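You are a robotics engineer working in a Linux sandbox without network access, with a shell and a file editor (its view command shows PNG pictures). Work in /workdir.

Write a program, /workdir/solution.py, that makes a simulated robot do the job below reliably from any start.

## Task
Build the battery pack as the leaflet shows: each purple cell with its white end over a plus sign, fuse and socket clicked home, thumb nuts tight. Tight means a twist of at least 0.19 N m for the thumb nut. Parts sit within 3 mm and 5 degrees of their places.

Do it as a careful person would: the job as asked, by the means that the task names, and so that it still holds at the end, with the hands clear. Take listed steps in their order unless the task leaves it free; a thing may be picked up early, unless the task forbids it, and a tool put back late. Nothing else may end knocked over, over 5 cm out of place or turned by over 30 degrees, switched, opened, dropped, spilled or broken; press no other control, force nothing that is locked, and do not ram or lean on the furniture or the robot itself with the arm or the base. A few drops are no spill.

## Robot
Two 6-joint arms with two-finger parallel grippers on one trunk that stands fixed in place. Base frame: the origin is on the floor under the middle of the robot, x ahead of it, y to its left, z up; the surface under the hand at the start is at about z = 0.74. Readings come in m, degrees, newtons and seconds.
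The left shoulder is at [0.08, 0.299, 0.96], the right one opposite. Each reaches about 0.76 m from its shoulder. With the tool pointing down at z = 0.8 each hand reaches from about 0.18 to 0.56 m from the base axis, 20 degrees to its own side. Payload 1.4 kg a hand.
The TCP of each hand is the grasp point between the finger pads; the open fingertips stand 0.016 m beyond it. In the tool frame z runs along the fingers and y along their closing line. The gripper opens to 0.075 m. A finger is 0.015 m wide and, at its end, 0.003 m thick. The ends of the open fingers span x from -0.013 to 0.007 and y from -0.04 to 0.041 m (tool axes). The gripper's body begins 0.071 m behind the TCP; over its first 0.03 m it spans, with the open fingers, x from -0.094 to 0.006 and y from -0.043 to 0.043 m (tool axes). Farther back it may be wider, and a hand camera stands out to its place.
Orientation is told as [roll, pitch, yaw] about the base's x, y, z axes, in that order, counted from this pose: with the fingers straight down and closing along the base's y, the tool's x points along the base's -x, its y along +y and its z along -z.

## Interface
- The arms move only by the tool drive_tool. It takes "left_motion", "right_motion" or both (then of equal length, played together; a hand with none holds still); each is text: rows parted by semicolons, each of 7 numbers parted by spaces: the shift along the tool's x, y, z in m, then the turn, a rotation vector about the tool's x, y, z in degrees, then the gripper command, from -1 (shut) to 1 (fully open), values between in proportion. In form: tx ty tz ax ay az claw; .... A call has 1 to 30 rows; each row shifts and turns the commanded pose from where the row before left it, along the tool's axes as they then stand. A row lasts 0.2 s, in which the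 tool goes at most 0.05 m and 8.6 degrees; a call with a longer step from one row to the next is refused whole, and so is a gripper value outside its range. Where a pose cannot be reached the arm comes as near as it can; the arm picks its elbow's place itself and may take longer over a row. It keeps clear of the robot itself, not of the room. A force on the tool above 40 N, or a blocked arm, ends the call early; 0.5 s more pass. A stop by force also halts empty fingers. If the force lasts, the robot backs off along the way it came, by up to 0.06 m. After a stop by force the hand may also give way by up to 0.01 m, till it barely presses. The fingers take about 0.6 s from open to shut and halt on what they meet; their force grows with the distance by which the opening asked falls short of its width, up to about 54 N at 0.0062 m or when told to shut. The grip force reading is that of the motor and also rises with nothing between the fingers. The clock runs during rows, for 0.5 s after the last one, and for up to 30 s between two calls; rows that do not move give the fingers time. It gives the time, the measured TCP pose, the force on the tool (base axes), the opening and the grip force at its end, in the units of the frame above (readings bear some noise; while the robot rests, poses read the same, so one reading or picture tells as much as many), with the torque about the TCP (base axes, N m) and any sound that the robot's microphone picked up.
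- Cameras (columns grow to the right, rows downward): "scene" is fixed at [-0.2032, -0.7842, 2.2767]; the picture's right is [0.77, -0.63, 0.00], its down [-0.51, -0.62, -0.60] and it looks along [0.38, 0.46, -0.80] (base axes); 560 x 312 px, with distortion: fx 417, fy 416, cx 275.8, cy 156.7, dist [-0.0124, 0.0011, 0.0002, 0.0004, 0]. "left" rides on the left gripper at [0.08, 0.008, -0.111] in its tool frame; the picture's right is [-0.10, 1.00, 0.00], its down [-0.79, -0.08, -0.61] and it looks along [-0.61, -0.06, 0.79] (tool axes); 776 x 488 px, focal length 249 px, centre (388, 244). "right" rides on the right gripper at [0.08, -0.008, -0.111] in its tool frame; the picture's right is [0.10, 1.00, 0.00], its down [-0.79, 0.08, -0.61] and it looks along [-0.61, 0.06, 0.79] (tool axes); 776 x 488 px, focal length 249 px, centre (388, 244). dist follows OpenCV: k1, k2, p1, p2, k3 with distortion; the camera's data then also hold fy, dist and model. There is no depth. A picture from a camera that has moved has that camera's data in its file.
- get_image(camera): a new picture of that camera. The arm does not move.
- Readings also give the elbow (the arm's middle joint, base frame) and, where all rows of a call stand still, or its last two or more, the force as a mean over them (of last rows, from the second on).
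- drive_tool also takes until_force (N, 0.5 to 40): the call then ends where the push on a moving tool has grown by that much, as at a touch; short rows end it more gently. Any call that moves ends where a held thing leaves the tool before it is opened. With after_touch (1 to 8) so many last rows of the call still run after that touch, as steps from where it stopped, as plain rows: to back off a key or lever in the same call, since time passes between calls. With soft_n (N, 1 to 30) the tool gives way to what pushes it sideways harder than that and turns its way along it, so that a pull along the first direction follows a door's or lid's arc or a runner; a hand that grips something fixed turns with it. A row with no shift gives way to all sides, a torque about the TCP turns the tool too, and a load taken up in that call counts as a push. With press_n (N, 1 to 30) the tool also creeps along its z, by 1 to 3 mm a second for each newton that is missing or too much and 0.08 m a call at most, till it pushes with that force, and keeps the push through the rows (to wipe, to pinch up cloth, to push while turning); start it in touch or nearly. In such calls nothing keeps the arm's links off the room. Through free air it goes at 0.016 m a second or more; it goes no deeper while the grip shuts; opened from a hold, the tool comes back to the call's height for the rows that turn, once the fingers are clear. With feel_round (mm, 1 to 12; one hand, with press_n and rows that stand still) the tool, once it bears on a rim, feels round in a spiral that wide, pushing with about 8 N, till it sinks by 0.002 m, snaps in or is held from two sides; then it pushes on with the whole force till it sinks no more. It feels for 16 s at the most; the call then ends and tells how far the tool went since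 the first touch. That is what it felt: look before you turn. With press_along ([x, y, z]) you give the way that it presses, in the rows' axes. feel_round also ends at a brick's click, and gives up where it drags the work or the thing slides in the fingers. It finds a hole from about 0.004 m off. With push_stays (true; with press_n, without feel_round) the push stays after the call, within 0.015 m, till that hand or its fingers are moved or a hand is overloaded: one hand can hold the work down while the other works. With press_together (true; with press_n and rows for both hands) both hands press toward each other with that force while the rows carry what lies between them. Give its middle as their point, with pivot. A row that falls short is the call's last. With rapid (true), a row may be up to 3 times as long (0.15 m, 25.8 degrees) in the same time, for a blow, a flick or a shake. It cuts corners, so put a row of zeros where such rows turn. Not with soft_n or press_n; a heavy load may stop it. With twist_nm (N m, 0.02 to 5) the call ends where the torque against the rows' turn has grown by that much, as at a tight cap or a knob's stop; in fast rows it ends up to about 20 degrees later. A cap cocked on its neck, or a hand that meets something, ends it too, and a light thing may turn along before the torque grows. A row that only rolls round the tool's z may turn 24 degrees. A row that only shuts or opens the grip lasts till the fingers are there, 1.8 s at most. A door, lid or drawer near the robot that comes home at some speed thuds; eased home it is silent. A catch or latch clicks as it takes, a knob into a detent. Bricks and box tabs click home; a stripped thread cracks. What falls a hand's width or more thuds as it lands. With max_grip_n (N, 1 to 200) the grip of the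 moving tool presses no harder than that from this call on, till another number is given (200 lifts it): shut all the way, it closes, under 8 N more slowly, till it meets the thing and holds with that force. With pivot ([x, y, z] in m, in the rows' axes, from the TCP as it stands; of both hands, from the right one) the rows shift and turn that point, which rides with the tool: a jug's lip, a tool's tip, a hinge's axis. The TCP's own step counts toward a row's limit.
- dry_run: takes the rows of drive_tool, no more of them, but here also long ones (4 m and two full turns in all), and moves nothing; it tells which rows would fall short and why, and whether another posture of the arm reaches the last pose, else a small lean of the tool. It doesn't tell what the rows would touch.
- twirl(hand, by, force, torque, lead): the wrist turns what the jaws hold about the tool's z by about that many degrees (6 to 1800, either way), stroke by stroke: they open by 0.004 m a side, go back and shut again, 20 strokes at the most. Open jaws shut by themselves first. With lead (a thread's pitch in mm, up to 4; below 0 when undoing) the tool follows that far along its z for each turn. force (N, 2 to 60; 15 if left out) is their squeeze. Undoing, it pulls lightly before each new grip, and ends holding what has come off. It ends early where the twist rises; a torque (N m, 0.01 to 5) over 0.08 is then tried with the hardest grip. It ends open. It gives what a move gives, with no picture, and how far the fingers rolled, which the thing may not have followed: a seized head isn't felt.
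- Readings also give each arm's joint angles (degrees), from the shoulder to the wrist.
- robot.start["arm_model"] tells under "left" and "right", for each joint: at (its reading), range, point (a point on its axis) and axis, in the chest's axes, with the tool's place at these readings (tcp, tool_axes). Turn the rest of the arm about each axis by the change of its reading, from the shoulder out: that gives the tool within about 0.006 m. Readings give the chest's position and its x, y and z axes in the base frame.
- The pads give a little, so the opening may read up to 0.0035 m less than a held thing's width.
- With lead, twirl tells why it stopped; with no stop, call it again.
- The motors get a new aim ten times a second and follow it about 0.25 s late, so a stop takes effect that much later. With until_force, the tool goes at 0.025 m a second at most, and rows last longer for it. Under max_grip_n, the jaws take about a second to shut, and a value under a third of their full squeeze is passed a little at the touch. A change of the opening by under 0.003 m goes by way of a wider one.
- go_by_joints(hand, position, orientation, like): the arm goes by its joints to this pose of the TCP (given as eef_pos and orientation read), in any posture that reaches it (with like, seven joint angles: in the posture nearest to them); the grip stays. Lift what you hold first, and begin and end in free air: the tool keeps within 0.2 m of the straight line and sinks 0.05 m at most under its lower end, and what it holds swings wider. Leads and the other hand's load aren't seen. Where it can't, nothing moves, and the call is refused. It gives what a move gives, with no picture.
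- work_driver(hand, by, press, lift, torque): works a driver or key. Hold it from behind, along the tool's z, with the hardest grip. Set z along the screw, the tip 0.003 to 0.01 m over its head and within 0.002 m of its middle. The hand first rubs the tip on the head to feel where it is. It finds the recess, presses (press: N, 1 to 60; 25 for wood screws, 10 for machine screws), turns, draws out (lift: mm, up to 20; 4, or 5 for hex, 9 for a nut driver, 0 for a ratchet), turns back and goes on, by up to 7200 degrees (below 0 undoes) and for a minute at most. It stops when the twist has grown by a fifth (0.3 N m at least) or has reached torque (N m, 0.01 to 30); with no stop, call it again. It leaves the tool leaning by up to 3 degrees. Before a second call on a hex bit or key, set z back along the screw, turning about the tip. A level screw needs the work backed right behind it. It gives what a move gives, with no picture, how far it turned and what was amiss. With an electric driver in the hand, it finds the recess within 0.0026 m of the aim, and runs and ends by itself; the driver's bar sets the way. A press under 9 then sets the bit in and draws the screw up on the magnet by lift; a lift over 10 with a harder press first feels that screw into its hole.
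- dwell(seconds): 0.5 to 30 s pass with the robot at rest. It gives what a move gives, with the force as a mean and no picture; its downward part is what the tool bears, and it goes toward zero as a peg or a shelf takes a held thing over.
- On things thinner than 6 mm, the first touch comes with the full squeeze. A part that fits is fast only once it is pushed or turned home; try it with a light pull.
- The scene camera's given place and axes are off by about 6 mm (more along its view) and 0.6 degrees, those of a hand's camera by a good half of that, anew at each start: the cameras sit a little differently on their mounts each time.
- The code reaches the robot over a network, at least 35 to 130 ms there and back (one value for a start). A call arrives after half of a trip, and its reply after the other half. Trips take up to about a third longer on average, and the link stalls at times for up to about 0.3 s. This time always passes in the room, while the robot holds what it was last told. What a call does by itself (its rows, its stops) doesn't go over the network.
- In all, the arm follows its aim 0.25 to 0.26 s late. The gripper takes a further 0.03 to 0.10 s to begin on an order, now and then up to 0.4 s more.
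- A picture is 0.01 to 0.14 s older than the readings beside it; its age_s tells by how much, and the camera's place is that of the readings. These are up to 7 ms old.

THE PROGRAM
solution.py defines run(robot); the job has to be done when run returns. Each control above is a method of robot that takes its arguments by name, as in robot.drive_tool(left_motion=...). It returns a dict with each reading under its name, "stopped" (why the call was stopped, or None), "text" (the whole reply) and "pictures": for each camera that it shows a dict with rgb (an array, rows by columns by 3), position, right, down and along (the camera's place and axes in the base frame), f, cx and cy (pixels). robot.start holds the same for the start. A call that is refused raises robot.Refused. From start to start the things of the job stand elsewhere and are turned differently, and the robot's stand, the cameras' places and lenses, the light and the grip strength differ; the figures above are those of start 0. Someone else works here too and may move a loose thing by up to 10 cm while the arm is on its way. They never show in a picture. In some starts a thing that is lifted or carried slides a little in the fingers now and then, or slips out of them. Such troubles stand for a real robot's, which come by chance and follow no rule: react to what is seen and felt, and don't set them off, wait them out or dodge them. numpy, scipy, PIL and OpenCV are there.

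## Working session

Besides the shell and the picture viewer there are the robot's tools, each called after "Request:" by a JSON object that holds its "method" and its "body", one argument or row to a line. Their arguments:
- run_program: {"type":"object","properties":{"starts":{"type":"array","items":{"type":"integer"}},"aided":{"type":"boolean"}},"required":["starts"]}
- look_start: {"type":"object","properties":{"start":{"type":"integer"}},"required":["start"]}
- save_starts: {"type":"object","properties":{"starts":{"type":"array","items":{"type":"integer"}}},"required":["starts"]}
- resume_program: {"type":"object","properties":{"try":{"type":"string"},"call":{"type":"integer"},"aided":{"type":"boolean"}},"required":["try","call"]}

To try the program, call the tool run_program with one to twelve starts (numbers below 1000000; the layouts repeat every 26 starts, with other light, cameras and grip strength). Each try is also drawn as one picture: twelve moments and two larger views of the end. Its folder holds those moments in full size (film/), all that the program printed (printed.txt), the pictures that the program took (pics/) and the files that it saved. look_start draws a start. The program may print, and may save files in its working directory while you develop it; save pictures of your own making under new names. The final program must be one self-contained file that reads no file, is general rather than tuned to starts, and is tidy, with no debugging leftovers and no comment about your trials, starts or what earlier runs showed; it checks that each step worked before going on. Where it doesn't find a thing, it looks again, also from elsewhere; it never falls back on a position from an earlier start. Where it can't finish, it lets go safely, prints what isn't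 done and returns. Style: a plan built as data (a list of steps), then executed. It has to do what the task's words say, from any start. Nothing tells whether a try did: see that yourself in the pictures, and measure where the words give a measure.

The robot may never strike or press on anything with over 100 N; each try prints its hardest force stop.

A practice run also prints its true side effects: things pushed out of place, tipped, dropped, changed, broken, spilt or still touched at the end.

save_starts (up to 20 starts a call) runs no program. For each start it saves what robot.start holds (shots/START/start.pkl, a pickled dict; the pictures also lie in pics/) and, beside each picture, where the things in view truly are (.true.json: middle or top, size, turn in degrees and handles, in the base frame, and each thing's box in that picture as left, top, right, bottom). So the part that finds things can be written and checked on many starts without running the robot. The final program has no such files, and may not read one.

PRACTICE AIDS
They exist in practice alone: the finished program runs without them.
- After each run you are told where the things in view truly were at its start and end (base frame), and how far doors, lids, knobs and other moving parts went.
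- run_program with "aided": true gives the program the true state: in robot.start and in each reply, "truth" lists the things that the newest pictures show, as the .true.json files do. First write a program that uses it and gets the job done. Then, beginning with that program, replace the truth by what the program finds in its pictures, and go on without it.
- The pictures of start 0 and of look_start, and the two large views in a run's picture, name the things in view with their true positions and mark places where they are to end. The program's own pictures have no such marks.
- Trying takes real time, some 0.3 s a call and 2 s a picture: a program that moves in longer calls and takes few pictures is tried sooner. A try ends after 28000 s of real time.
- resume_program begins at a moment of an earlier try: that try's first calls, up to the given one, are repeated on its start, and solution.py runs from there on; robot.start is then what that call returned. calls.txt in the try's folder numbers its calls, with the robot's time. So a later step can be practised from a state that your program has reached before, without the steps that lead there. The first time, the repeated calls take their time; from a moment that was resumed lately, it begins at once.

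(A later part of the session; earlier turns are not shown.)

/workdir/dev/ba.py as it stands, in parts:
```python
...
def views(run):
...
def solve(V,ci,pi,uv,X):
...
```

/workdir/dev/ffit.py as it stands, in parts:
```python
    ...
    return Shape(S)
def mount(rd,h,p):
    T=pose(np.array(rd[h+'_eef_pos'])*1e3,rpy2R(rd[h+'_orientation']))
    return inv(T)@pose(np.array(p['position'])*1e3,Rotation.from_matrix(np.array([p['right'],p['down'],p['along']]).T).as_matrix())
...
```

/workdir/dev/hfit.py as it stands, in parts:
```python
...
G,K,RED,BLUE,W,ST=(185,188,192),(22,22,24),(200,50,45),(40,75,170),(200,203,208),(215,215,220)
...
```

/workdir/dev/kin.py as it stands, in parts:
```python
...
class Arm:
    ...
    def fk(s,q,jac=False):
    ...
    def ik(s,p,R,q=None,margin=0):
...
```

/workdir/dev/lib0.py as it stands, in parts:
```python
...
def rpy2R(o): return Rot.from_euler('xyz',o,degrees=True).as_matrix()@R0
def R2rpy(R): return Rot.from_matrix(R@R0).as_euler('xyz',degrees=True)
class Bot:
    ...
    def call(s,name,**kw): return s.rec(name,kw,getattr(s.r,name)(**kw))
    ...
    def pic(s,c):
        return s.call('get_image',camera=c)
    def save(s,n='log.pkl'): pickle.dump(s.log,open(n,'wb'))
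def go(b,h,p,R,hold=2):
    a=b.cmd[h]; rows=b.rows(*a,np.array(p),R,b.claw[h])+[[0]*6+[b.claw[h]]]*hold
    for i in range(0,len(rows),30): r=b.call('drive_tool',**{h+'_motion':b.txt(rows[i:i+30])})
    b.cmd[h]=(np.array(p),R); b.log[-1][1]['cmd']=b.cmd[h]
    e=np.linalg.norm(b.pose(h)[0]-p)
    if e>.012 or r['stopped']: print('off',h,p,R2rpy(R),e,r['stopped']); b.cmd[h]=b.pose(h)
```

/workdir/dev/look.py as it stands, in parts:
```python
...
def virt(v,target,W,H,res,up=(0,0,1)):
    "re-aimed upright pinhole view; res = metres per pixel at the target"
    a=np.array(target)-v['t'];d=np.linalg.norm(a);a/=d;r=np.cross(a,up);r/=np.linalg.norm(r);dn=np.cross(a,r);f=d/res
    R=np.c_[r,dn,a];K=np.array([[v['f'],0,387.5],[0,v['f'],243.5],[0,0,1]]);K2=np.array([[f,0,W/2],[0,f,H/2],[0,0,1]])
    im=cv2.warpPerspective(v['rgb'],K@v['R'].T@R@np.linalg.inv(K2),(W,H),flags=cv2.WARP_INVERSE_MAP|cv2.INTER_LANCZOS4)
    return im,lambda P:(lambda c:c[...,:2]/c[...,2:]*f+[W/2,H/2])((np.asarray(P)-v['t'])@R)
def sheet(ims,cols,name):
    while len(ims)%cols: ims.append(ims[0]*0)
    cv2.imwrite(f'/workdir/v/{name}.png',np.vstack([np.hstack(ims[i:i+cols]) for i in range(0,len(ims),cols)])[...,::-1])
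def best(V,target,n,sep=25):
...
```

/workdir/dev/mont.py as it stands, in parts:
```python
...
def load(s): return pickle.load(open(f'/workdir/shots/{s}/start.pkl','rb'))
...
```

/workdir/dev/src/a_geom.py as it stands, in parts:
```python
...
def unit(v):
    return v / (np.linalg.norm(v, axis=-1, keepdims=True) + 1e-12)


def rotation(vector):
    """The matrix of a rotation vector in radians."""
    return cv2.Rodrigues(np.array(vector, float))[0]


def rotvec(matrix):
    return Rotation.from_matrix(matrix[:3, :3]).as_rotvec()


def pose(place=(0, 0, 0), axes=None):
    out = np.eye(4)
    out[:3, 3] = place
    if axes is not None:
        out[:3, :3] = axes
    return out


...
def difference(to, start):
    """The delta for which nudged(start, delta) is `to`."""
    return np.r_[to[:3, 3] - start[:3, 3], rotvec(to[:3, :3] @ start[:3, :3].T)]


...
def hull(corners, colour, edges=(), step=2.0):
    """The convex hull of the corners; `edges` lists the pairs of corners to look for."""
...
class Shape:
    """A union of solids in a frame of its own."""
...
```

View /workdir/v/a.png

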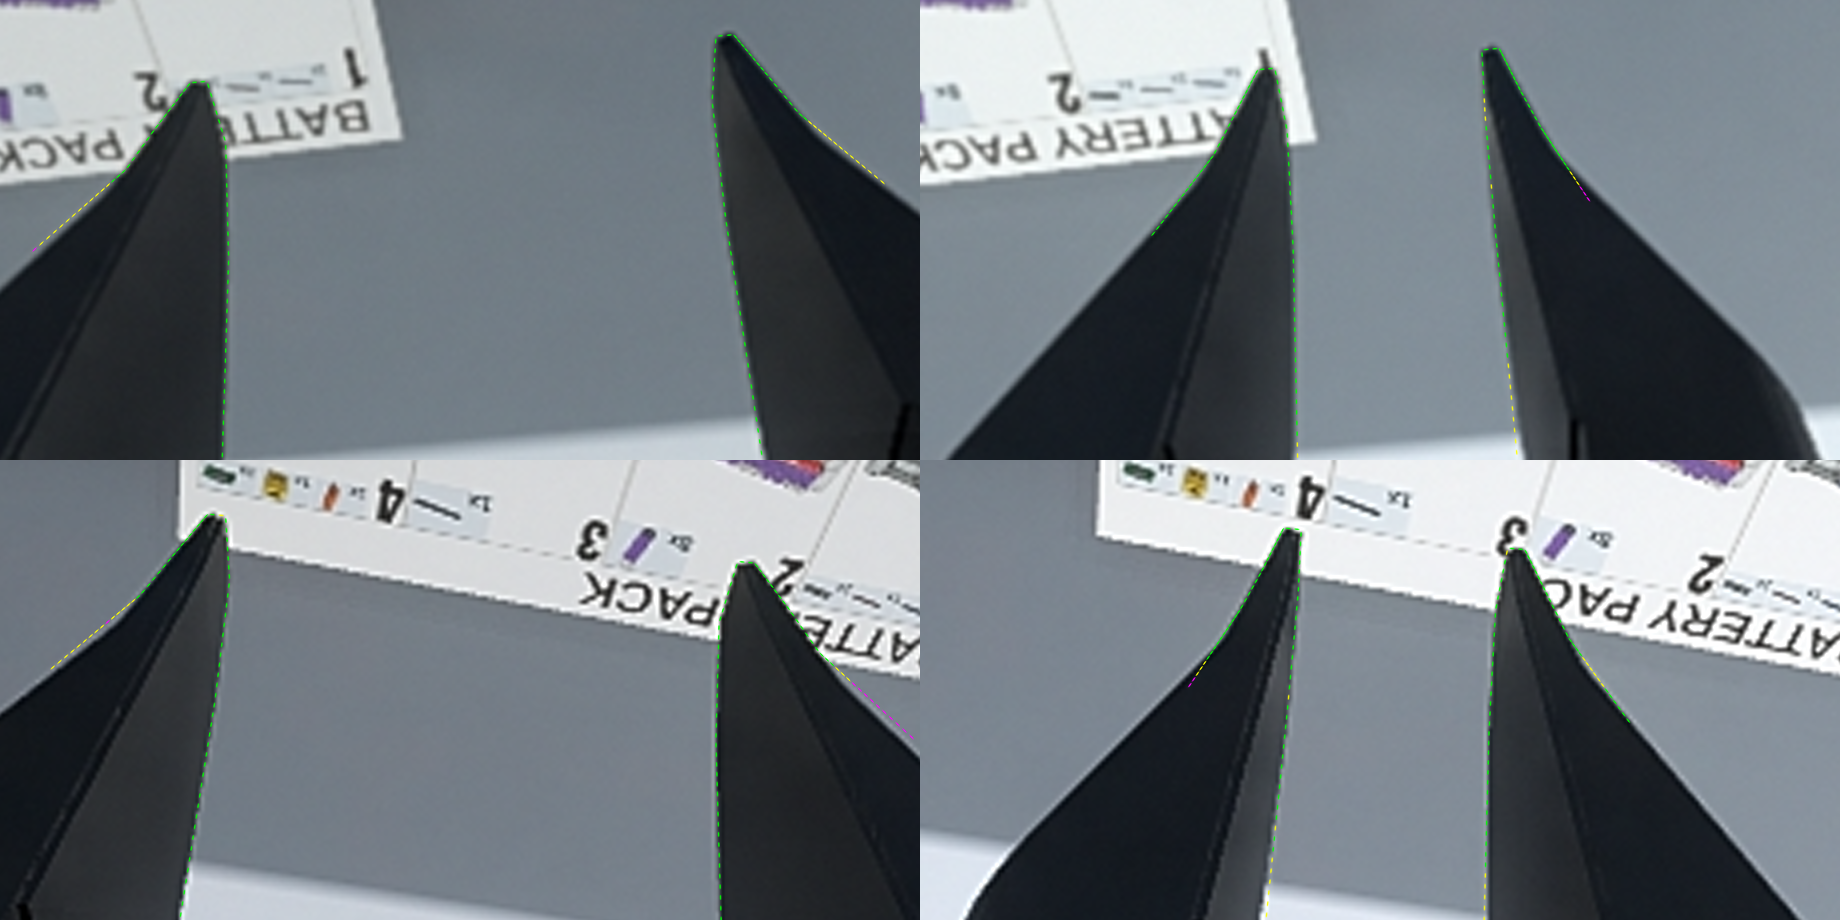

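```bash
cd /workdir/dev; cat > ftri.py <<'E'
from ffit import *
V=views('005_start5')
for h in('left','right'):
    A=np.array([(lambda M:np.r_[M[:3,3],np.degrees(rotvec(M))])(inv(pose(np.array(v['rd'][h+'_eef_pos'])*1e3,rpy2R(v['rd'][h+'_orientation'])))@pose(v['t']*1e3,v['R'])) for v in V if v['h']==h]);print(A.mean(0),A.std(0))
V=views('007_start5')[12:22]
for h,M in(('left',pose([80.45,7.89,-110.83],rotation(np.radians([-28.45,-31.39,91.77])))),('right',pose([80.45,-7.89,-110.83],rotation(np.radians([-30.56,-27.72,81.12]))))):
  for phi in(29.5,30.5,32,34,36,38,40,43,46,49,52,56,60):
    U=[];G=[]
    for v in V:
        if v['h']!=h: continue
        u=np.linspace(-.95,.95,1900);d=np.c_[0*u-np.sin(np.radians(phi)),u,0*u+np.cos(np.radians(phi))]@M[:3,:3];px=(d[:,:2]/d[:,2:]*249.2+[387.5,243.5]).astype('f4')
        pr=cv2.remap(v['rgb'].astype('f4').mean(2),px[None,:,0],px[None,:,1],cv2.INTER_CUBIC)[0];gap=v['rd'][h+'_finger_gap']*1e3
        dk=cv2.morphologyEx((pr<82).astype('u1')[None],cv2.MORPH_OPEN,np.ones((1,5)))[0];c=np.argmin(abs(u+M[1,3]/140));gr=np.gradient(cv2.GaussianBlur(pr[None],(0,1),2)[0])
        t=np.flatnonzero(np.diff(dk.astype(int)));k=np.r_[t[t<c][-2:],t[t>c][:2]]
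        if len(k)<4: continue
        U.append([u[a-6+np.abs(gr[a-6:a+7]).argmax()] for a in k]);G.append(gap)
    U=np.array(U);G=np.array(G);o=''
    if len(G)<3: continue
    for j,s in enumerate((-1,-1,1,1)):
        (a,b),r,*_=np.linalg.lstsq(np.c_[s*G/2,np.ones(len(G))],U[:,j],rcond=None);rho=1/a
        o+=' | x%6.1f z%6.1f t%5.1f r%.2f'%(M[0,3]-rho*np.sin(np.radians(phi)),M[2,3]+rho*np.cos(np.radians(phi)),s*(b*rho+M[1,3]),np.sqrt(r[0]/len(G))*rho)
    print(h[0],phi,o)
E
python3 ftri.py
```

```text
[  80.48    8.49 -111.09  -28.49  -31.37   91.74] [0.69 0.36 0.25 0.05 0.05 0.05]
[  80.54   -7.7  -110.71  -30.59  -27.73   81.06] [0.3  0.29 0.17 0.05 0.05 0.04]
l 30.5  | x-154.9 z 288.7 t 66.6 r23.29 | x-106.4 z 206.4 t 37.9 r15.32 | x   5.1 z  17.1 t -1.2 r0.23 | x   7.1 z  13.6 t  1.9 r0.01
l 32  | x   6.6 z   7.3 t  6.3 r0.06 | x   0.2 z  17.6 t  1.4 r0.41 | x  -0.9 z  19.4 t -0.9 r0.52 | x   7.1 z   6.5 t  3.2 r0.02
l 34  | x   7.3 z  -2.3 t  7.6 r0.06 | x  -5.3 z  16.3 t  1.8 r0.08 | x  -7.1 z  18.9 t -0.7 r0.49 | x   7.1 z  -2.2 t  4.8 r0.02
l 36  | x   7.2 z -10.1 t  9.3 r0.02 | x  -9.1 z  12.4 t  1.6 r0.03 | x -12.7 z  17.4 t -0.2 r0.87 | x   7.2 z -10.1 t  6.3 r0.02
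l 38  | x   7.3 z -17.2 t 12.2 r0.04 | x -13.0 z   8.7 t  1.8 r0.04 | x -12.8 z   8.5 t -1.2 r0.04 | x   7.5 z -17.5 t  9.1 r0.06
l 40  | x   7.3 z -23.7 t 14.9 r0.04 | x -16.1 z   4.2 t  1.7 r0.01 | x -16.5 z   4.7 t -1.2 r0.04 | x   7.2 z -23.5 t 12.0 r0.05
l 43  | x   7.3 z -32.4 t 18.7 r0.01 | x -21.8 z  -1.2 t  2.1 r0.10 | x -21.6 z  -1.4 t -1.0 r0.05 | x   7.1 z -32.1 t 15.7 r0.03
l 46  | x   7.5 z -40.4 t 21.8 r0.05 | x -27.4 z  -6.7 t  2.5 r0.10 | x -27.0 z  -7.1 t -0.6 r0.02 | x   7.4 z -40.3 t 18.8 r0.06
l 49  | x   7.9 z -47.7 t 24.6 r0.04 | x -31.8 z -13.3 t  2.7 r0.04 | x -31.8 z -13.3 t -0.3 r0.05 | x   6.8 z -46.8 t 21.7 r0.01
l 52  | x   7.4 z -53.7 t 26.7 r0.01 | x -37.2 z -18.9 t  3.1 r0.04 | x -36.1 z -19.8 t -0.0 r0.04 | x   5.7 z -52.4 t 23.1 r0.03
r 29.5  | x-1454.1 z2601.5 t 77.5 r69.66 | x-1199.2 z2151.0 t 53.9 r70.76 | x-2758.6 z4907.1 t911.8 r3.51 | x-487.6 z 893.2 t171.4 r5.55
r 32  | x   5.7 z   8.8 t  2.4 r0.09 | x   1.2 z  16.0 t -1.0 r0.20 | x   2.4 z  14.0 t  1.5 r0.19 | x   4.7 z  10.4 t  5.6 r0.23
r 34  | x   5.4 z   0.5 t  4.2 r0.08 | x  -0.5 z   9.1 t -0.9 r1.18 | x-124.1 z 192.5 t 33.4 r6.89 | x-789.9 z1179.6 t298.8 r59.29
r 36  | x   5.7 z  -7.9 t  5.6 r0.09 | x  -9.8 z  13.4 t -0.9 r0.15 | x  -7.4 z  10.1 t  1.3 r0.15 | x   5.4 z  -7.5 t  8.1 r0.20
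r 38  | x  12.5 z -23.9 t  4.1 r2.55 | x -12.0 z   7.5 t -1.1 r0.19 | x -12.7 z   8.4 t  1.8 r0.15 | x   5.7 z -15.1 t  9.6 r0.10
r 40  | x  16.4 z -34.5 t  4.6 r3.91 | x -19.7 z   8.5 t -0.2 r0.46 | x -15.5 z   3.5 t  1.5 r0.08 | x   5.6 z -21.7 t 12.4 r0.11
r 43  | x   6.0 z -31.0 t 14.0 r0.10 | x -21.3 z  -1.7 t -0.9 r0.09 | x -20.7 z  -2.3 t  1.6 r0.10 | x   5.7 z -30.7 t 16.0 r0.10
r 46  | x   5.8 z -38.7 t 17.5 r0.06 | x -27.1 z  -7.0 t -0.4 r0.08 | x -25.8 z  -8.2 t  1.9 r0.11 | x   5.7 z -38.6 t 19.3 r0.08
r 49  | x   5.6 z -45.8 t 20.6 r0.14 | x -29.8 z -15.0 t -0.4 r0.09 | x -30.9 z -14.1 t  2.2 r0.11 | x   5.6 z -45.8 t 22.2 r0.10
r 52  | x   4.4 z -51.4 t 23.2 r0.10 | x -36.0 z -19.9 t  0.2 r0.14 | x -36.4 z -19.5 t  2.7 r0.08 | x   5.4 z -52.2 t 25.1 r0.10
r 56  | x   3.6 z -59.0 t 24.1 r0.12 | x -43.8 z -27.0 t  0.9 r0.18 | x -44.0 z -26.9 t  3.2 r0.06 | x   5.7 z -60.4 t 26.0 r0.10
```

```bash
cd /workdir/dev; python3 - <<'E'
s=open('ffit.py').read()
a=s.index('F0=dict');b=s.index('def mount')
s=s[:a]+'''F0=dict(xf0=-6,xb=6.5,t0=2.8,xf1=-18,t1=5.2,z2=-11,xf2=-30,t2=7.8,xf3=-58,t3=19.6,zt=16,g=.3,g2=1,g3=2.8)
def fingers(p,gap):
    L=[(p['zt'],p['xf0'],p['t0'],p['g']),(2,p['xf1'],p['t1'],p['g']),(p['z2'],p['xf2'],p['t2'],p['g2']),(-40,p['xf3'],p['t3'],p['g3'])];S=[]
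    for s in(1,-1):
        for k in range(3):
            c=[(x,s*(gap/2+y),z) for z,xf,t,g in L[k:k+2] for x,y in((xf,g),(p['xb'],g),(p['xb'],t),(xf,g+1.5))]
            h=hull(c,(50,52,58),[(0,4),(2,6)]+([(0,1),(1,2),(2,3),(3,0)] if k==0 else []),1.5);S.append(h)
    return Shape(S)
'''+s[b:]
open('ffit.py','w').write(s)
E
time python3 ffit.py
```

```text
left [  80.45    7.89 -110.83  -28.45  -31.39   91.77] [0.58 0.54 0.29 0.05 0.06 0.05]
right [  80.45   -7.84 -110.69  -30.56  -27.72   81.12] [0.31 0.27 0.13 0.05 0.06 0.05]
0.19603239081553997 0.0
0.597544239839814 0.5955703794959155
0.737591808201836 0.6929412466704691
0.784897262867518 0.3538491346520748
0.7969258541152237 0.10562800673286643
0.8045856276472333 0.07657409150545941
0.8099409667801434 0.0244741940342834
0.8101909149287745 0.02245317566455462
{'xf0': -5.4, 'xb': 5.65, 't0': 2.74, 'xf1': -17.97, 't1': 5.24, 'z2': -10.98, 'xf2': -29.81, 't2': 7.63, 'xf3': -56.38, 't3': 19.84, 'zt': 16.0, 'g': 0.13, 'g2': 0.96, 'g3': 2.88}
[ 0.    0.83  0.26  0.05  0.02 -0.03] [1.74 2.01 3.83 0.17 0.12 0.14] [[-1.48  0.76 -1.26  0.13  0.07  0.08]
 [ 0.02 -0.76  1.75  0.44 -0.16  0.1 ]]
real	0m14.325s
user	0m13.562s
sys	0m1.227s
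```

View /workdir/v/a.png

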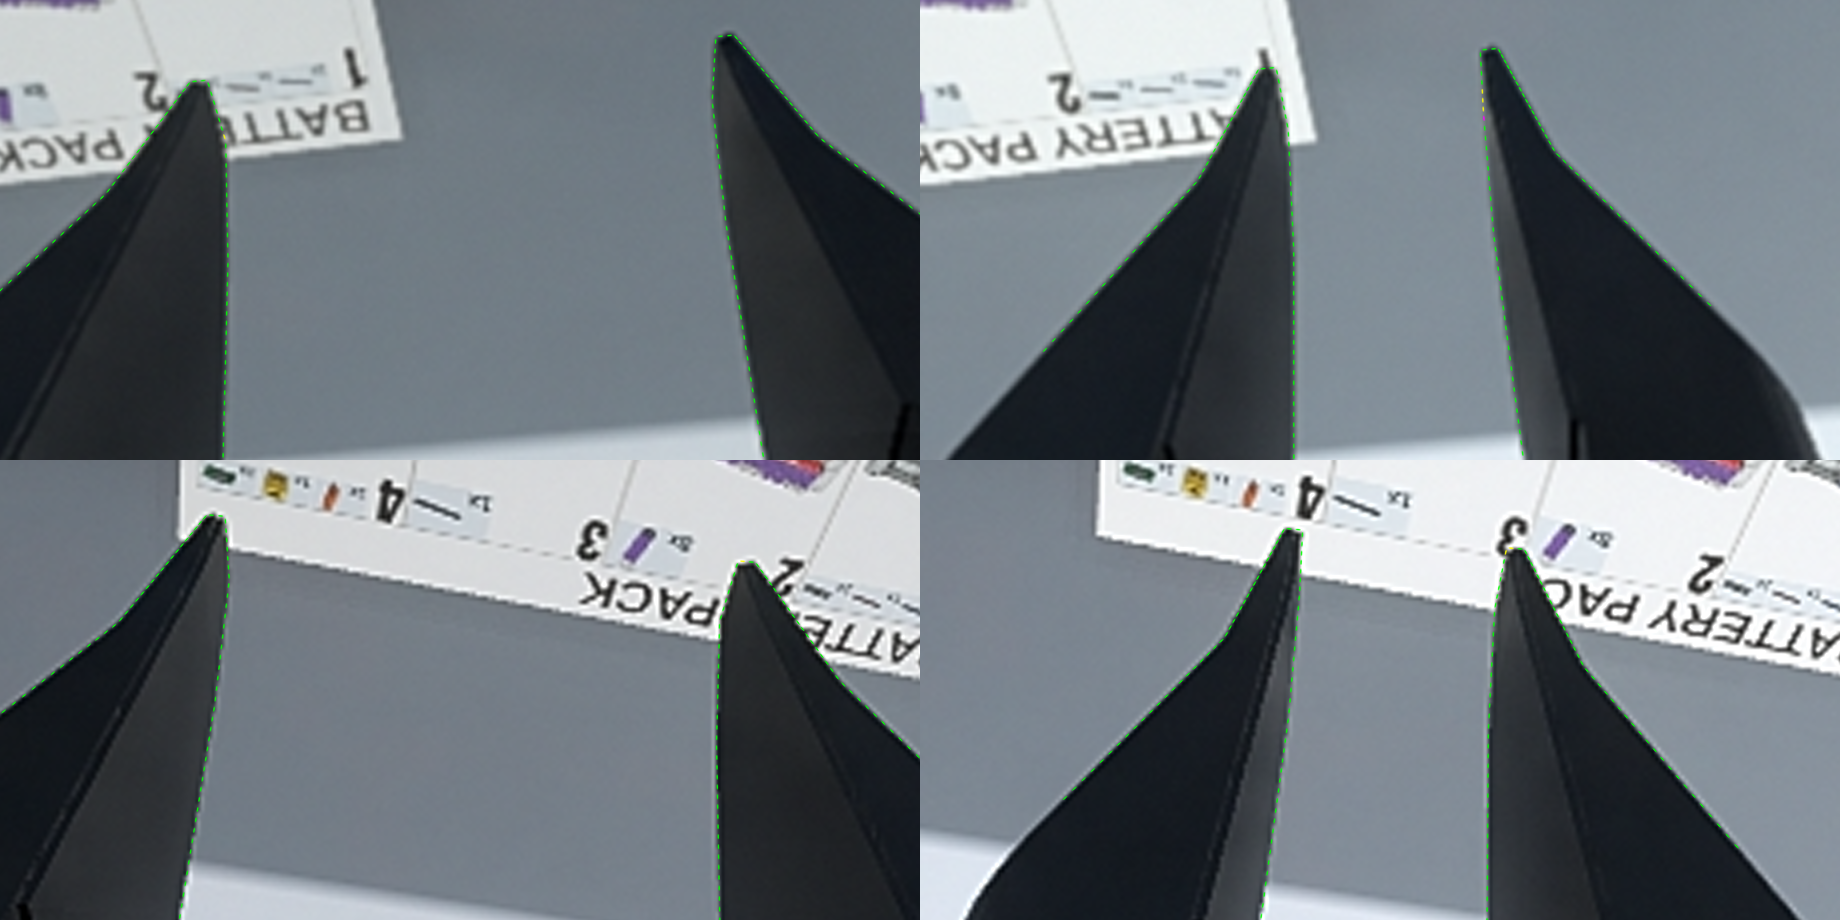

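```bash
cd /workdir/dev; cat > fit2.py <<'E'
from hfit import *
from kin import Arm,J,rpy2R
from scipy.optimize import least_squares
V,_=pickle.load(open('v5.pkl','rb'));p,C=pickle.load(open('h.pkl','rb'));st=pickle.load(open('../shots/5/start.pkl','rb'))
M0={'left':pose([80.45,7.89,-110.83],rotation(np.radians([-28.47,-31.38,91.76]))),'right':pose([80.45,-7.89,-110.83],rotation(np.radians([-30.58,-27.72,81.09])))}
D=[];arms={h:Arm(st,h) for h in M0}
for i,c in C:
    v=V[i];h=v['h'];a=arms[h];q=np.radians(np.array(v['rd'][h+'_joint angles'])[J]);pf,Rf,Jm,A,P=a.fk(q,True)
    qp=np.radians(np.array(V[i-1]['rd'][h+'_joint angles'])[J])
    pts=[(2,P[2]*.5+P[1]*.5,.8),(3,P[3]*.5+P[2]*.5,1.0),(4,P[4],.4),(5,P[5],.4),(6,pf+Rf@[-.04,0,-.10],.7)]
    tau=np.array([sum(m*9.81*np.cross(x-P[j],[0,0,-1])@A[j] for k,x,m in pts if k>j) for j in range(6)])
    o=np.array([0,0,740]);qc,_=a.ik(*v['cmd'],q)
    src=dict(cam=pose(v['tr']*1e3-o,v['Rr']),fk=pose(pf*1e3-o,Rf)@M0[h],eef=pose(np.array(v['rd'][h+'_eef_pos'])*1e3-o,rpy2R(v['rd'][h+'_orientation']))@M0[h])
    if np.linalg.norm(c[:3,3])<300: D.append(dict(h=int(h=='right'),src=src,A=A,P=P*1e3-o,tau=tau,sg=np.sign(q-qp),c=c,Rf=Rf,lag=qc-q,q=q))
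print(len(D))
def pred(e,x,src):
    T=e['src'][src]@pose(x[6:9],rotation(x[9:12]/57.3));dq=(x[:6]+x[12:18]*e['tau']+x[18:24]*e['sg']+x[29:35]*np.sin(e['q']*1)*0+x[29:35]*e['lag']*57.3)/57.3
    for j in range(5,-1,-1):
        R=rotation(e['A'][j]*dq[j]);T=pose(e['P'][j]-R@e['P'][j],R)@T
        if j in(2,3): T[:3,3]+=unit(e['P'][j]-e['P'][j-1])*x[22+j]
    T[:3,3]+=x[26:29];return T
def res(z,u,src):
    H=pose(z[:3],rotation([0,0,z[3]/57.3]));return np.array([difference(H@pose(e['c'][:3,3]*(1+z[4]/100),e['c'][:3,:3]),pred(e,z[5+35*e['h']:40+35*e['h']]*u,src))*[1,1,1,170,170,170] for e in D])
for src,use in(('cam',range(18)),('fk',range(18)),('eef',range(18)),('cam',range(24)),('cam',[*range(18),*range(29,35)]),('cam',[*range(18),24,25]),('cam',[*range(18),26,27,28]),('cam',range(29))):
    u=np.zeros(35);u[list(use)]=1;z=np.zeros(75);z[0]=405
    for it in range(3):
        r=res(z,u,src).ravel();Jm=np.array([(res(z+d*1e-4,u,src).ravel()-r)/1e-4 if k<5 or u[(k-5)%35] else 0*r for k,d in enumerate(np.eye(75))]).T;W=np.diag(np.r_[[0]*5,[.02]*70]);w=1/(1+(r/1)**2) if it else 1+0*r
        z-=np.linalg.solve((Jm.T*w)@Jm+W,(Jm.T*w)@r+W@z)
    r=res(z,u,src)/[1,1,1,3,3,3];print(src,len(list(use)),np.sqrt((r**2).mean(0)),z[:5])
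    for k in(0,1):
        x=z[5+35*k:40+35*k];print('    off',x[:6],'cam',x[6:12],'g',x[12:18],x[18:][u[18:]>0])
E
time python3 fit2.py
```

```text
62
cam 18 [0.92 0.89 0.84 0.18 0.23 0.15] [410.7   17.25  -1.6    0.26   1.14]
    off [ 0.    1.56 -1.11  1.58  0.38 -0.57] cam [ 0.85  3.58 -3.01  0.12  0.23 -0.54] g [ 0.   -0.04  0.15  0.63  0.68 -0.13] []
    off [ 0.7   0.04 -0.34 -0.06  0.94 -4.43] cam [-1.92 -0.91 -1.02 -0.07 -0.01 -0.64] g [0.   0.   0.28 0.86 0.02 0.56] []
fk 18 [0.91 0.87 0.92 0.19 0.26 0.14] [411.35  17.05  -2.33   0.33   1.19]
    off [-0.15  1.63 -1.42  1.55  0.43 -0.73] cam [ 0.67  3.44 -2.95  0.12  0.27 -0.62] g [ 0.   -0.05  0.22  0.46  0.5  -0.01] []
    off [ 0.69  0.23 -1.13 -0.12  0.96 -4.5 ] cam [-1.78 -1.16 -0.73 -0.06 -0.01 -0.69] g [ 0.   -0.01  0.43  0.8  -0.06  0.81] []
eef 18 [0.95 0.87 0.85 0.18 0.25 0.14] [411.15  17.33  -1.45   0.33   1.14]
    off [-0.15  1.6  -1.58  1.59  0.42 -0.62] cam [ 0.91  3.88 -3.31  0.11  0.2  -0.54] g [ 0.   -0.05  0.26  0.45  0.44 -0.29] []
    off [ 0.71  0.02 -0.45 -0.05  0.95 -4.5 ] cam [-1.72 -1.05 -0.87 -0.04 -0.03 -0.66] g [0.   0.   0.28 0.91 0.01 0.54] []
cam 24 [0.82 0.89 0.7  0.17 0.22 0.12] [411.03  17.71  -0.52   0.31   0.96]
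    off [-0.07  1.29 -0.48  1.8   0.41 -0.61] cam [ 0.83  3.43 -2.62  0.1   0.22 -0.55] g [ 0.   -0.02 -0.01  0.69  0.05 -0.35] [-0.06 -0.09  0.   -0.   -0.12 -0.1 ]
    off [ 0.74 -0.37  0.03  0.31  0.96 -4.47] cam [-1.81 -1.11 -0.54 -0.09 -0.02 -0.59] g [ 0.    0.05  0.12  0.85 -0.23  1.08] [-0.02 -0.08 -0.02 -0.05 -0.06 -0.08]
cam 24 [0.83 0.89 0.71 0.18 0.22 0.12] [411.24  17.53  -1.76   0.27   1.2 ]
    off [-0.1   1.55 -0.92  1.71  0.4  -0.63] cam [ 0.8   3.33 -2.66  0.12  0.21 -0.53] g [ 0.   -0.04  0.09  0.53 -0.05 -0.45] [-0.53 -0.29 -0.21 -0.08 -0.24 -0.16]
    off [ 0.68 -0.34  0.28  0.1   0.95 -4.46] cam [-1.8  -1.15 -0.86 -0.07  0.01 -0.62] g [ 0.    0.05  0.1   0.84 -0.06  0.85] [-0.06 -0.3  -0.19 -0.14 -0.12 -0.16]
cam 20 [0.92 0.88 0.83 0.18 0.23 0.15] [411.65  16.88   3.03   0.27   1.33]
    off [-0.03  1.5  -1.96  2.16  0.38 -0.61] cam [ 0.86  3.22 -2.91  0.12  0.23 -0.55] g [ 0.   -0.07  0.27  0.52  0.73 -0.28] [ 2.7  -0.48]
    off [ 0.57 -0.05 -0.62  0.44  0.94 -4.53] cam [-1.93 -1.02 -1.21 -0.07  0.01 -0.67] g [ 0.   -0.02  0.3   0.79  0.06  0.51] [ 2.57 -0.76]
cam 21 [0.91 0.88 0.84 0.17 0.24 0.15] [410.83  17.07   0.2    0.26   1.04]
    off [-0.07  0.99 -1.04  1.96  0.36 -0.63] cam [ 0.9   3.76 -3.03  0.1   0.23 -0.52] g [ 0.   -0.01  0.11  0.66  0.64 -0.13] [ 0.27 -1.   -1.11]
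    off [ 0.54 -0.07 -0.41  0.02  0.93 -4.54] cam [-1.91 -0.86 -0.94 -0.08  0.01 -0.68] g [0.   0.   0.3  0.86 0.03 0.58] [-0.27  1.    1.11]
cam 29 [0.79 0.88 0.68 0.18 0.21 0.12] [409.9   16.68   6.12   0.27   0.53]
    off [-0.07  1.2  -1.67  2.55  0.42 -0.68] cam [ 0.84  3.95 -2.35  0.11  0.23 -0.58] g [ 0.   -0.05  0.16  0.55  0.05 -0.51] [-0.06 -0.09  0.   -0.01 -0.12 -0.1   1.63 -2.33  0.18 -2.2  -0.45]
    off [ 0.5  -0.58 -0.22  0.91  0.94 -4.63] cam [-1.83 -0.26 -0.66 -0.09 -0.   -0.63] g [ 0.    0.04  0.12  0.77 -0.18  0.98] [-0.01 -0.08 -0.03 -0.06 -0.05 -0.07  0.76 -2.55 -0.18  2.2   0.45]
real	0m51.324s
user	0m53.274s
sys	0m0.652s
```

```bash
cd /workdir; cat > solution.py <<'E'
import sys; sys.path.insert(0,'/workdir/dev')
from kin import *
np.set_printoptions(suppress=True,precision=3,linewidth=150)
def run(robot):
    b=Bot(robot); rng=np.random.default_rng(2)
    T={'left':[([.43,.178,.75],3),([.606,.31,.76],4),([.372,.12,.75],4),([.372,.016,.76],3),([.47,-.004,.75],3),([.45,.35,.75],3)],
       'right':[([.387,-.231,.765],10),([.372,-.1,.75],4),([.47,-.03,.75],4),([.579,-.345,.76],7),([.661,-.125,.745],3),([.56,-.29,.745],4)]}
    for h,sg in(('left',1),('right',-1)):
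        arm=Arm(robot.start,h); home=b.cmd[h]; P=[]; b.claw[h]=-1
        arm.rng[2,0]=np.radians(20)
        for tg,n in T[h]:
          dirs=[];tries=0
          while len(dirs)<n and tries<4000:
            tries+=1;d=.09
            yaw=rng.uniform(-150,150); tilt=rng.uniform(0,50)
            R=Rot.from_euler('z',yaw,degrees=True).as_matrix()@rpy2R([rng.uniform(-15,15),-tilt,0])
            a=R@np.array([rng.uniform(-.5,-.1),rng.uniform(-.4,.4),1]); a/=np.linalg.norm(a)
            c=np.array(tg)-a*d*(1+tries/3000); p=c-R@[.08,0,-.111]
            over=lambda p:abs(p[0]-.57)<.09 and abs(p[1])<.2
            if c[2]<(.83 if over(c) else .80) or p[2]<(.83 if over(p) else .807) or p[0]>.68 or p[0]<.17 or c[0]<.17 or any(a@x>np.cos(np.radians(20)) for x in dirs): continue
            q,e=arm.ik(p,R,margin=np.radians(6))
            if e<1e-4: P.append((q,p,R)); dirs.append(a)
          print(tg,len(dirs))
        q=arm.q0
        while P:
            i=int(np.argmin([np.abs(x[0]-q).sum() for x in P])); q,p,R=P.pop(i)
            go(b,h,b.cmd[h][0]+[0,0,.05],b.cmd[h][1],0);go(b,h,p+[0,0,.05],R,0)
            b.call('go_by_joints',hand=h,position=list(p+[0,0,.05]),orientation=list(R2rpy(R)));b.cmd[h]=(p+[0,0,.05],R)
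            go(b,h,p,R); b.pic(h)
        b.claw[h]=1; go(b,h,b.cmd[h][0]+[0,0,.04],b.cmd[h][1],0); go(b,h,*home)
    b.save()
E
```

```text
(no output)
```

Request:
{"method": "run_program", "body": {
  "starts": [0]
}}

```text
start 0: the program crashed; ended at 264 s after 260 calls; force stops 0; side effects: none; picture: runs/008_start0/film.png
truly, at the start (base frame, m): battery cell middle [0.485, 0.399, 0.753], turned -82.0 degrees; battery cell middle [0.491, 0.358, 0.753], turned -82.0 degrees; battery cell middle [0.497, 0.316, 0.753], turned -82.0 degrees; battery cell middle [0.67, 0.145, 0.749], turned 147.0 degrees; battery cell middle [0.406, 0.388, 0.753], turned -82.0 degrees; battery cell middle [0.412, 0.347, 0.753], turned -82.0 degrees; battery cell middle [0.418, 0.305, 0.753], turned -82.0 degrees; battery cell middle [0.437, 0.178, 0.749], turned -112.0 degrees; contact plate middle [0.606, 0.31, 0.761], turned -94.0 degrees; contact plate middle [0.65, 0.307, 0.761], turned -94.0 degrees; control board middle [0.387, -0.231, 0.761], turned -72.0 degrees; hold-down bar middle [0.402, -0.26, 0.747], turned -103.0 degrees; pack lid middle [0.372, 0.016, 0.759], turned -87.0 degrees; fuse middle [0.661, -0.125, 0.744], turned -67.0 degrees; output socket middle [0.579, -0.345, 0.762], turned 168.0 degrees; thumb nut middle [0.47, -0.004, 0.747], turned 88.0 degrees
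truly, at the end (base frame, m): battery cell middle [0.485, 0.399, 0.753], turned -82.0 degrees; battery cell middle [0.491, 0.358, 0.753], turned -82.0 degrees; battery cell middle [0.497, 0.316, 0.753], turned -82.0 degrees; battery cell middle [0.67, 0.145, 0.749], turned 147.0 degrees; battery cell middle [0.406, 0.388, 0.753], turned -82.0 degrees; battery cell middle [0.412, 0.347, 0.753], turned -82.0 degrees; battery cell middle [0.418, 0.305, 0.753], turned -82.0 degrees; battery cell middle [0.437, 0.178, 0.749], turned -112.0 degrees; contact plate middle [0.606, 0.31, 0.761], turned -94.0 degrees; contact plate middle [0.65, 0.307, 0.761], turned -94.0 degrees; control board middle [0.387, -0.231, 0.761], turned -72.0 degrees; hold-down bar middle [0.402, -0.26, 0.747], turned -103.0 degrees; pack lid middle [0.372, 0.016, 0.759], turned -87.0 degrees; output socket middle [0.579, -0.345, 0.762], turned 168.0 degrees; thumb nut middle [0.47, -0.004, 0.747], turned 88.0 degrees; thumb nut middle [0.481, -0.066, 0.747], turned -143.0 degrees
[0.43, 0.178, 0.75] 3
[0.606, 0.31, 0.76] 4
[0.372, 0.12, 0.75] 4
[0.372, 0.016, 0.76] 3
[0.47, -0.004, 0.75] 3
[0.45, 0.35, 0.75] 3
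off left [0.603 0.348 0.859] [ -5.302 -39.246  84.517] 0.39823280413269024 None
[0.387, -0.231, 0.765] 10
[0.372, -0.1, 0.75] 4
[0.47, -0.03, 0.75] 4
[0.579, -0.345, 0.76] 7
[0.661, -0.125, 0.745] 3
[0.56, -0.29, 0.745] 4
Traceback (most recent call last):
  File "solution.py", line 28, in run
    b.call('go_by_joints',hand=h,position=list(p+[0,0,.05]),orientation=list(R2rpy(R)));b.cmd[h]=(p+[0,0,.05],R)
    ~~~~~~^^^^^^^^^^^^^^^^^^^^^^^^^^^^^^^^^^^^^^^^^^^^^^^^^^^^^^^^^^^^^^^^^^^^^^^^^^^^^
  File "/workdir/dev/lib0.py", line 14, in call
    def call(s,name,**kw): return s.rec(name,kw,getattr(s.r,name)(**kw))
                                                ~~~~~~~~~~~~~~~~~^^^^^^
Refused: it found no way there; nothing moved
```

```bash
cd /workdir/dev; cat > c0.py <<'E'
from look import *
from ba import views
V=views('008_start0');ims=[]
for T,n,res in(([.387,-.231,.765],8,.0002),([.661,-.125,.745],1,.00015),([.579,-.345,.76],3,.00015),([.47,-.004,.747],2,.00012),([.372,-.11,.75],2,.0003)):
    for v in best(V,np.array(T),n,15):
        im,_=virt(v,T,450,380,res);im=(255*(im/255)**.8).astype('u1'); cv2.putText(im,'%d %s'%([id(x) for x in V].index(id(v)),(v['t']-T).round(3)),(5,20),0,.5,(255,255,0),1); ims.append(im)
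sheet(ims,4,'a')
E
python3 c0.py
```

```text
Traceback (most recent call last):
  File "/workdir/dev/c0.py", line 3, in <module>
    V=views('008_start0');ims=[]
  File "/workdir/dev/ba.py", line 7, in views
    L=pickle.load(open(f'/workdir/runs/{run}/log.pkl','rb')); V=[]
                  ~~~~^^^^^^^^^^^^^^^^^^^^^^^^^^^^^^^^^^^^^
FileNotFoundError: [Errno 2] No such file or directory: '/workdir/runs/008_start0/log.pkl'
```

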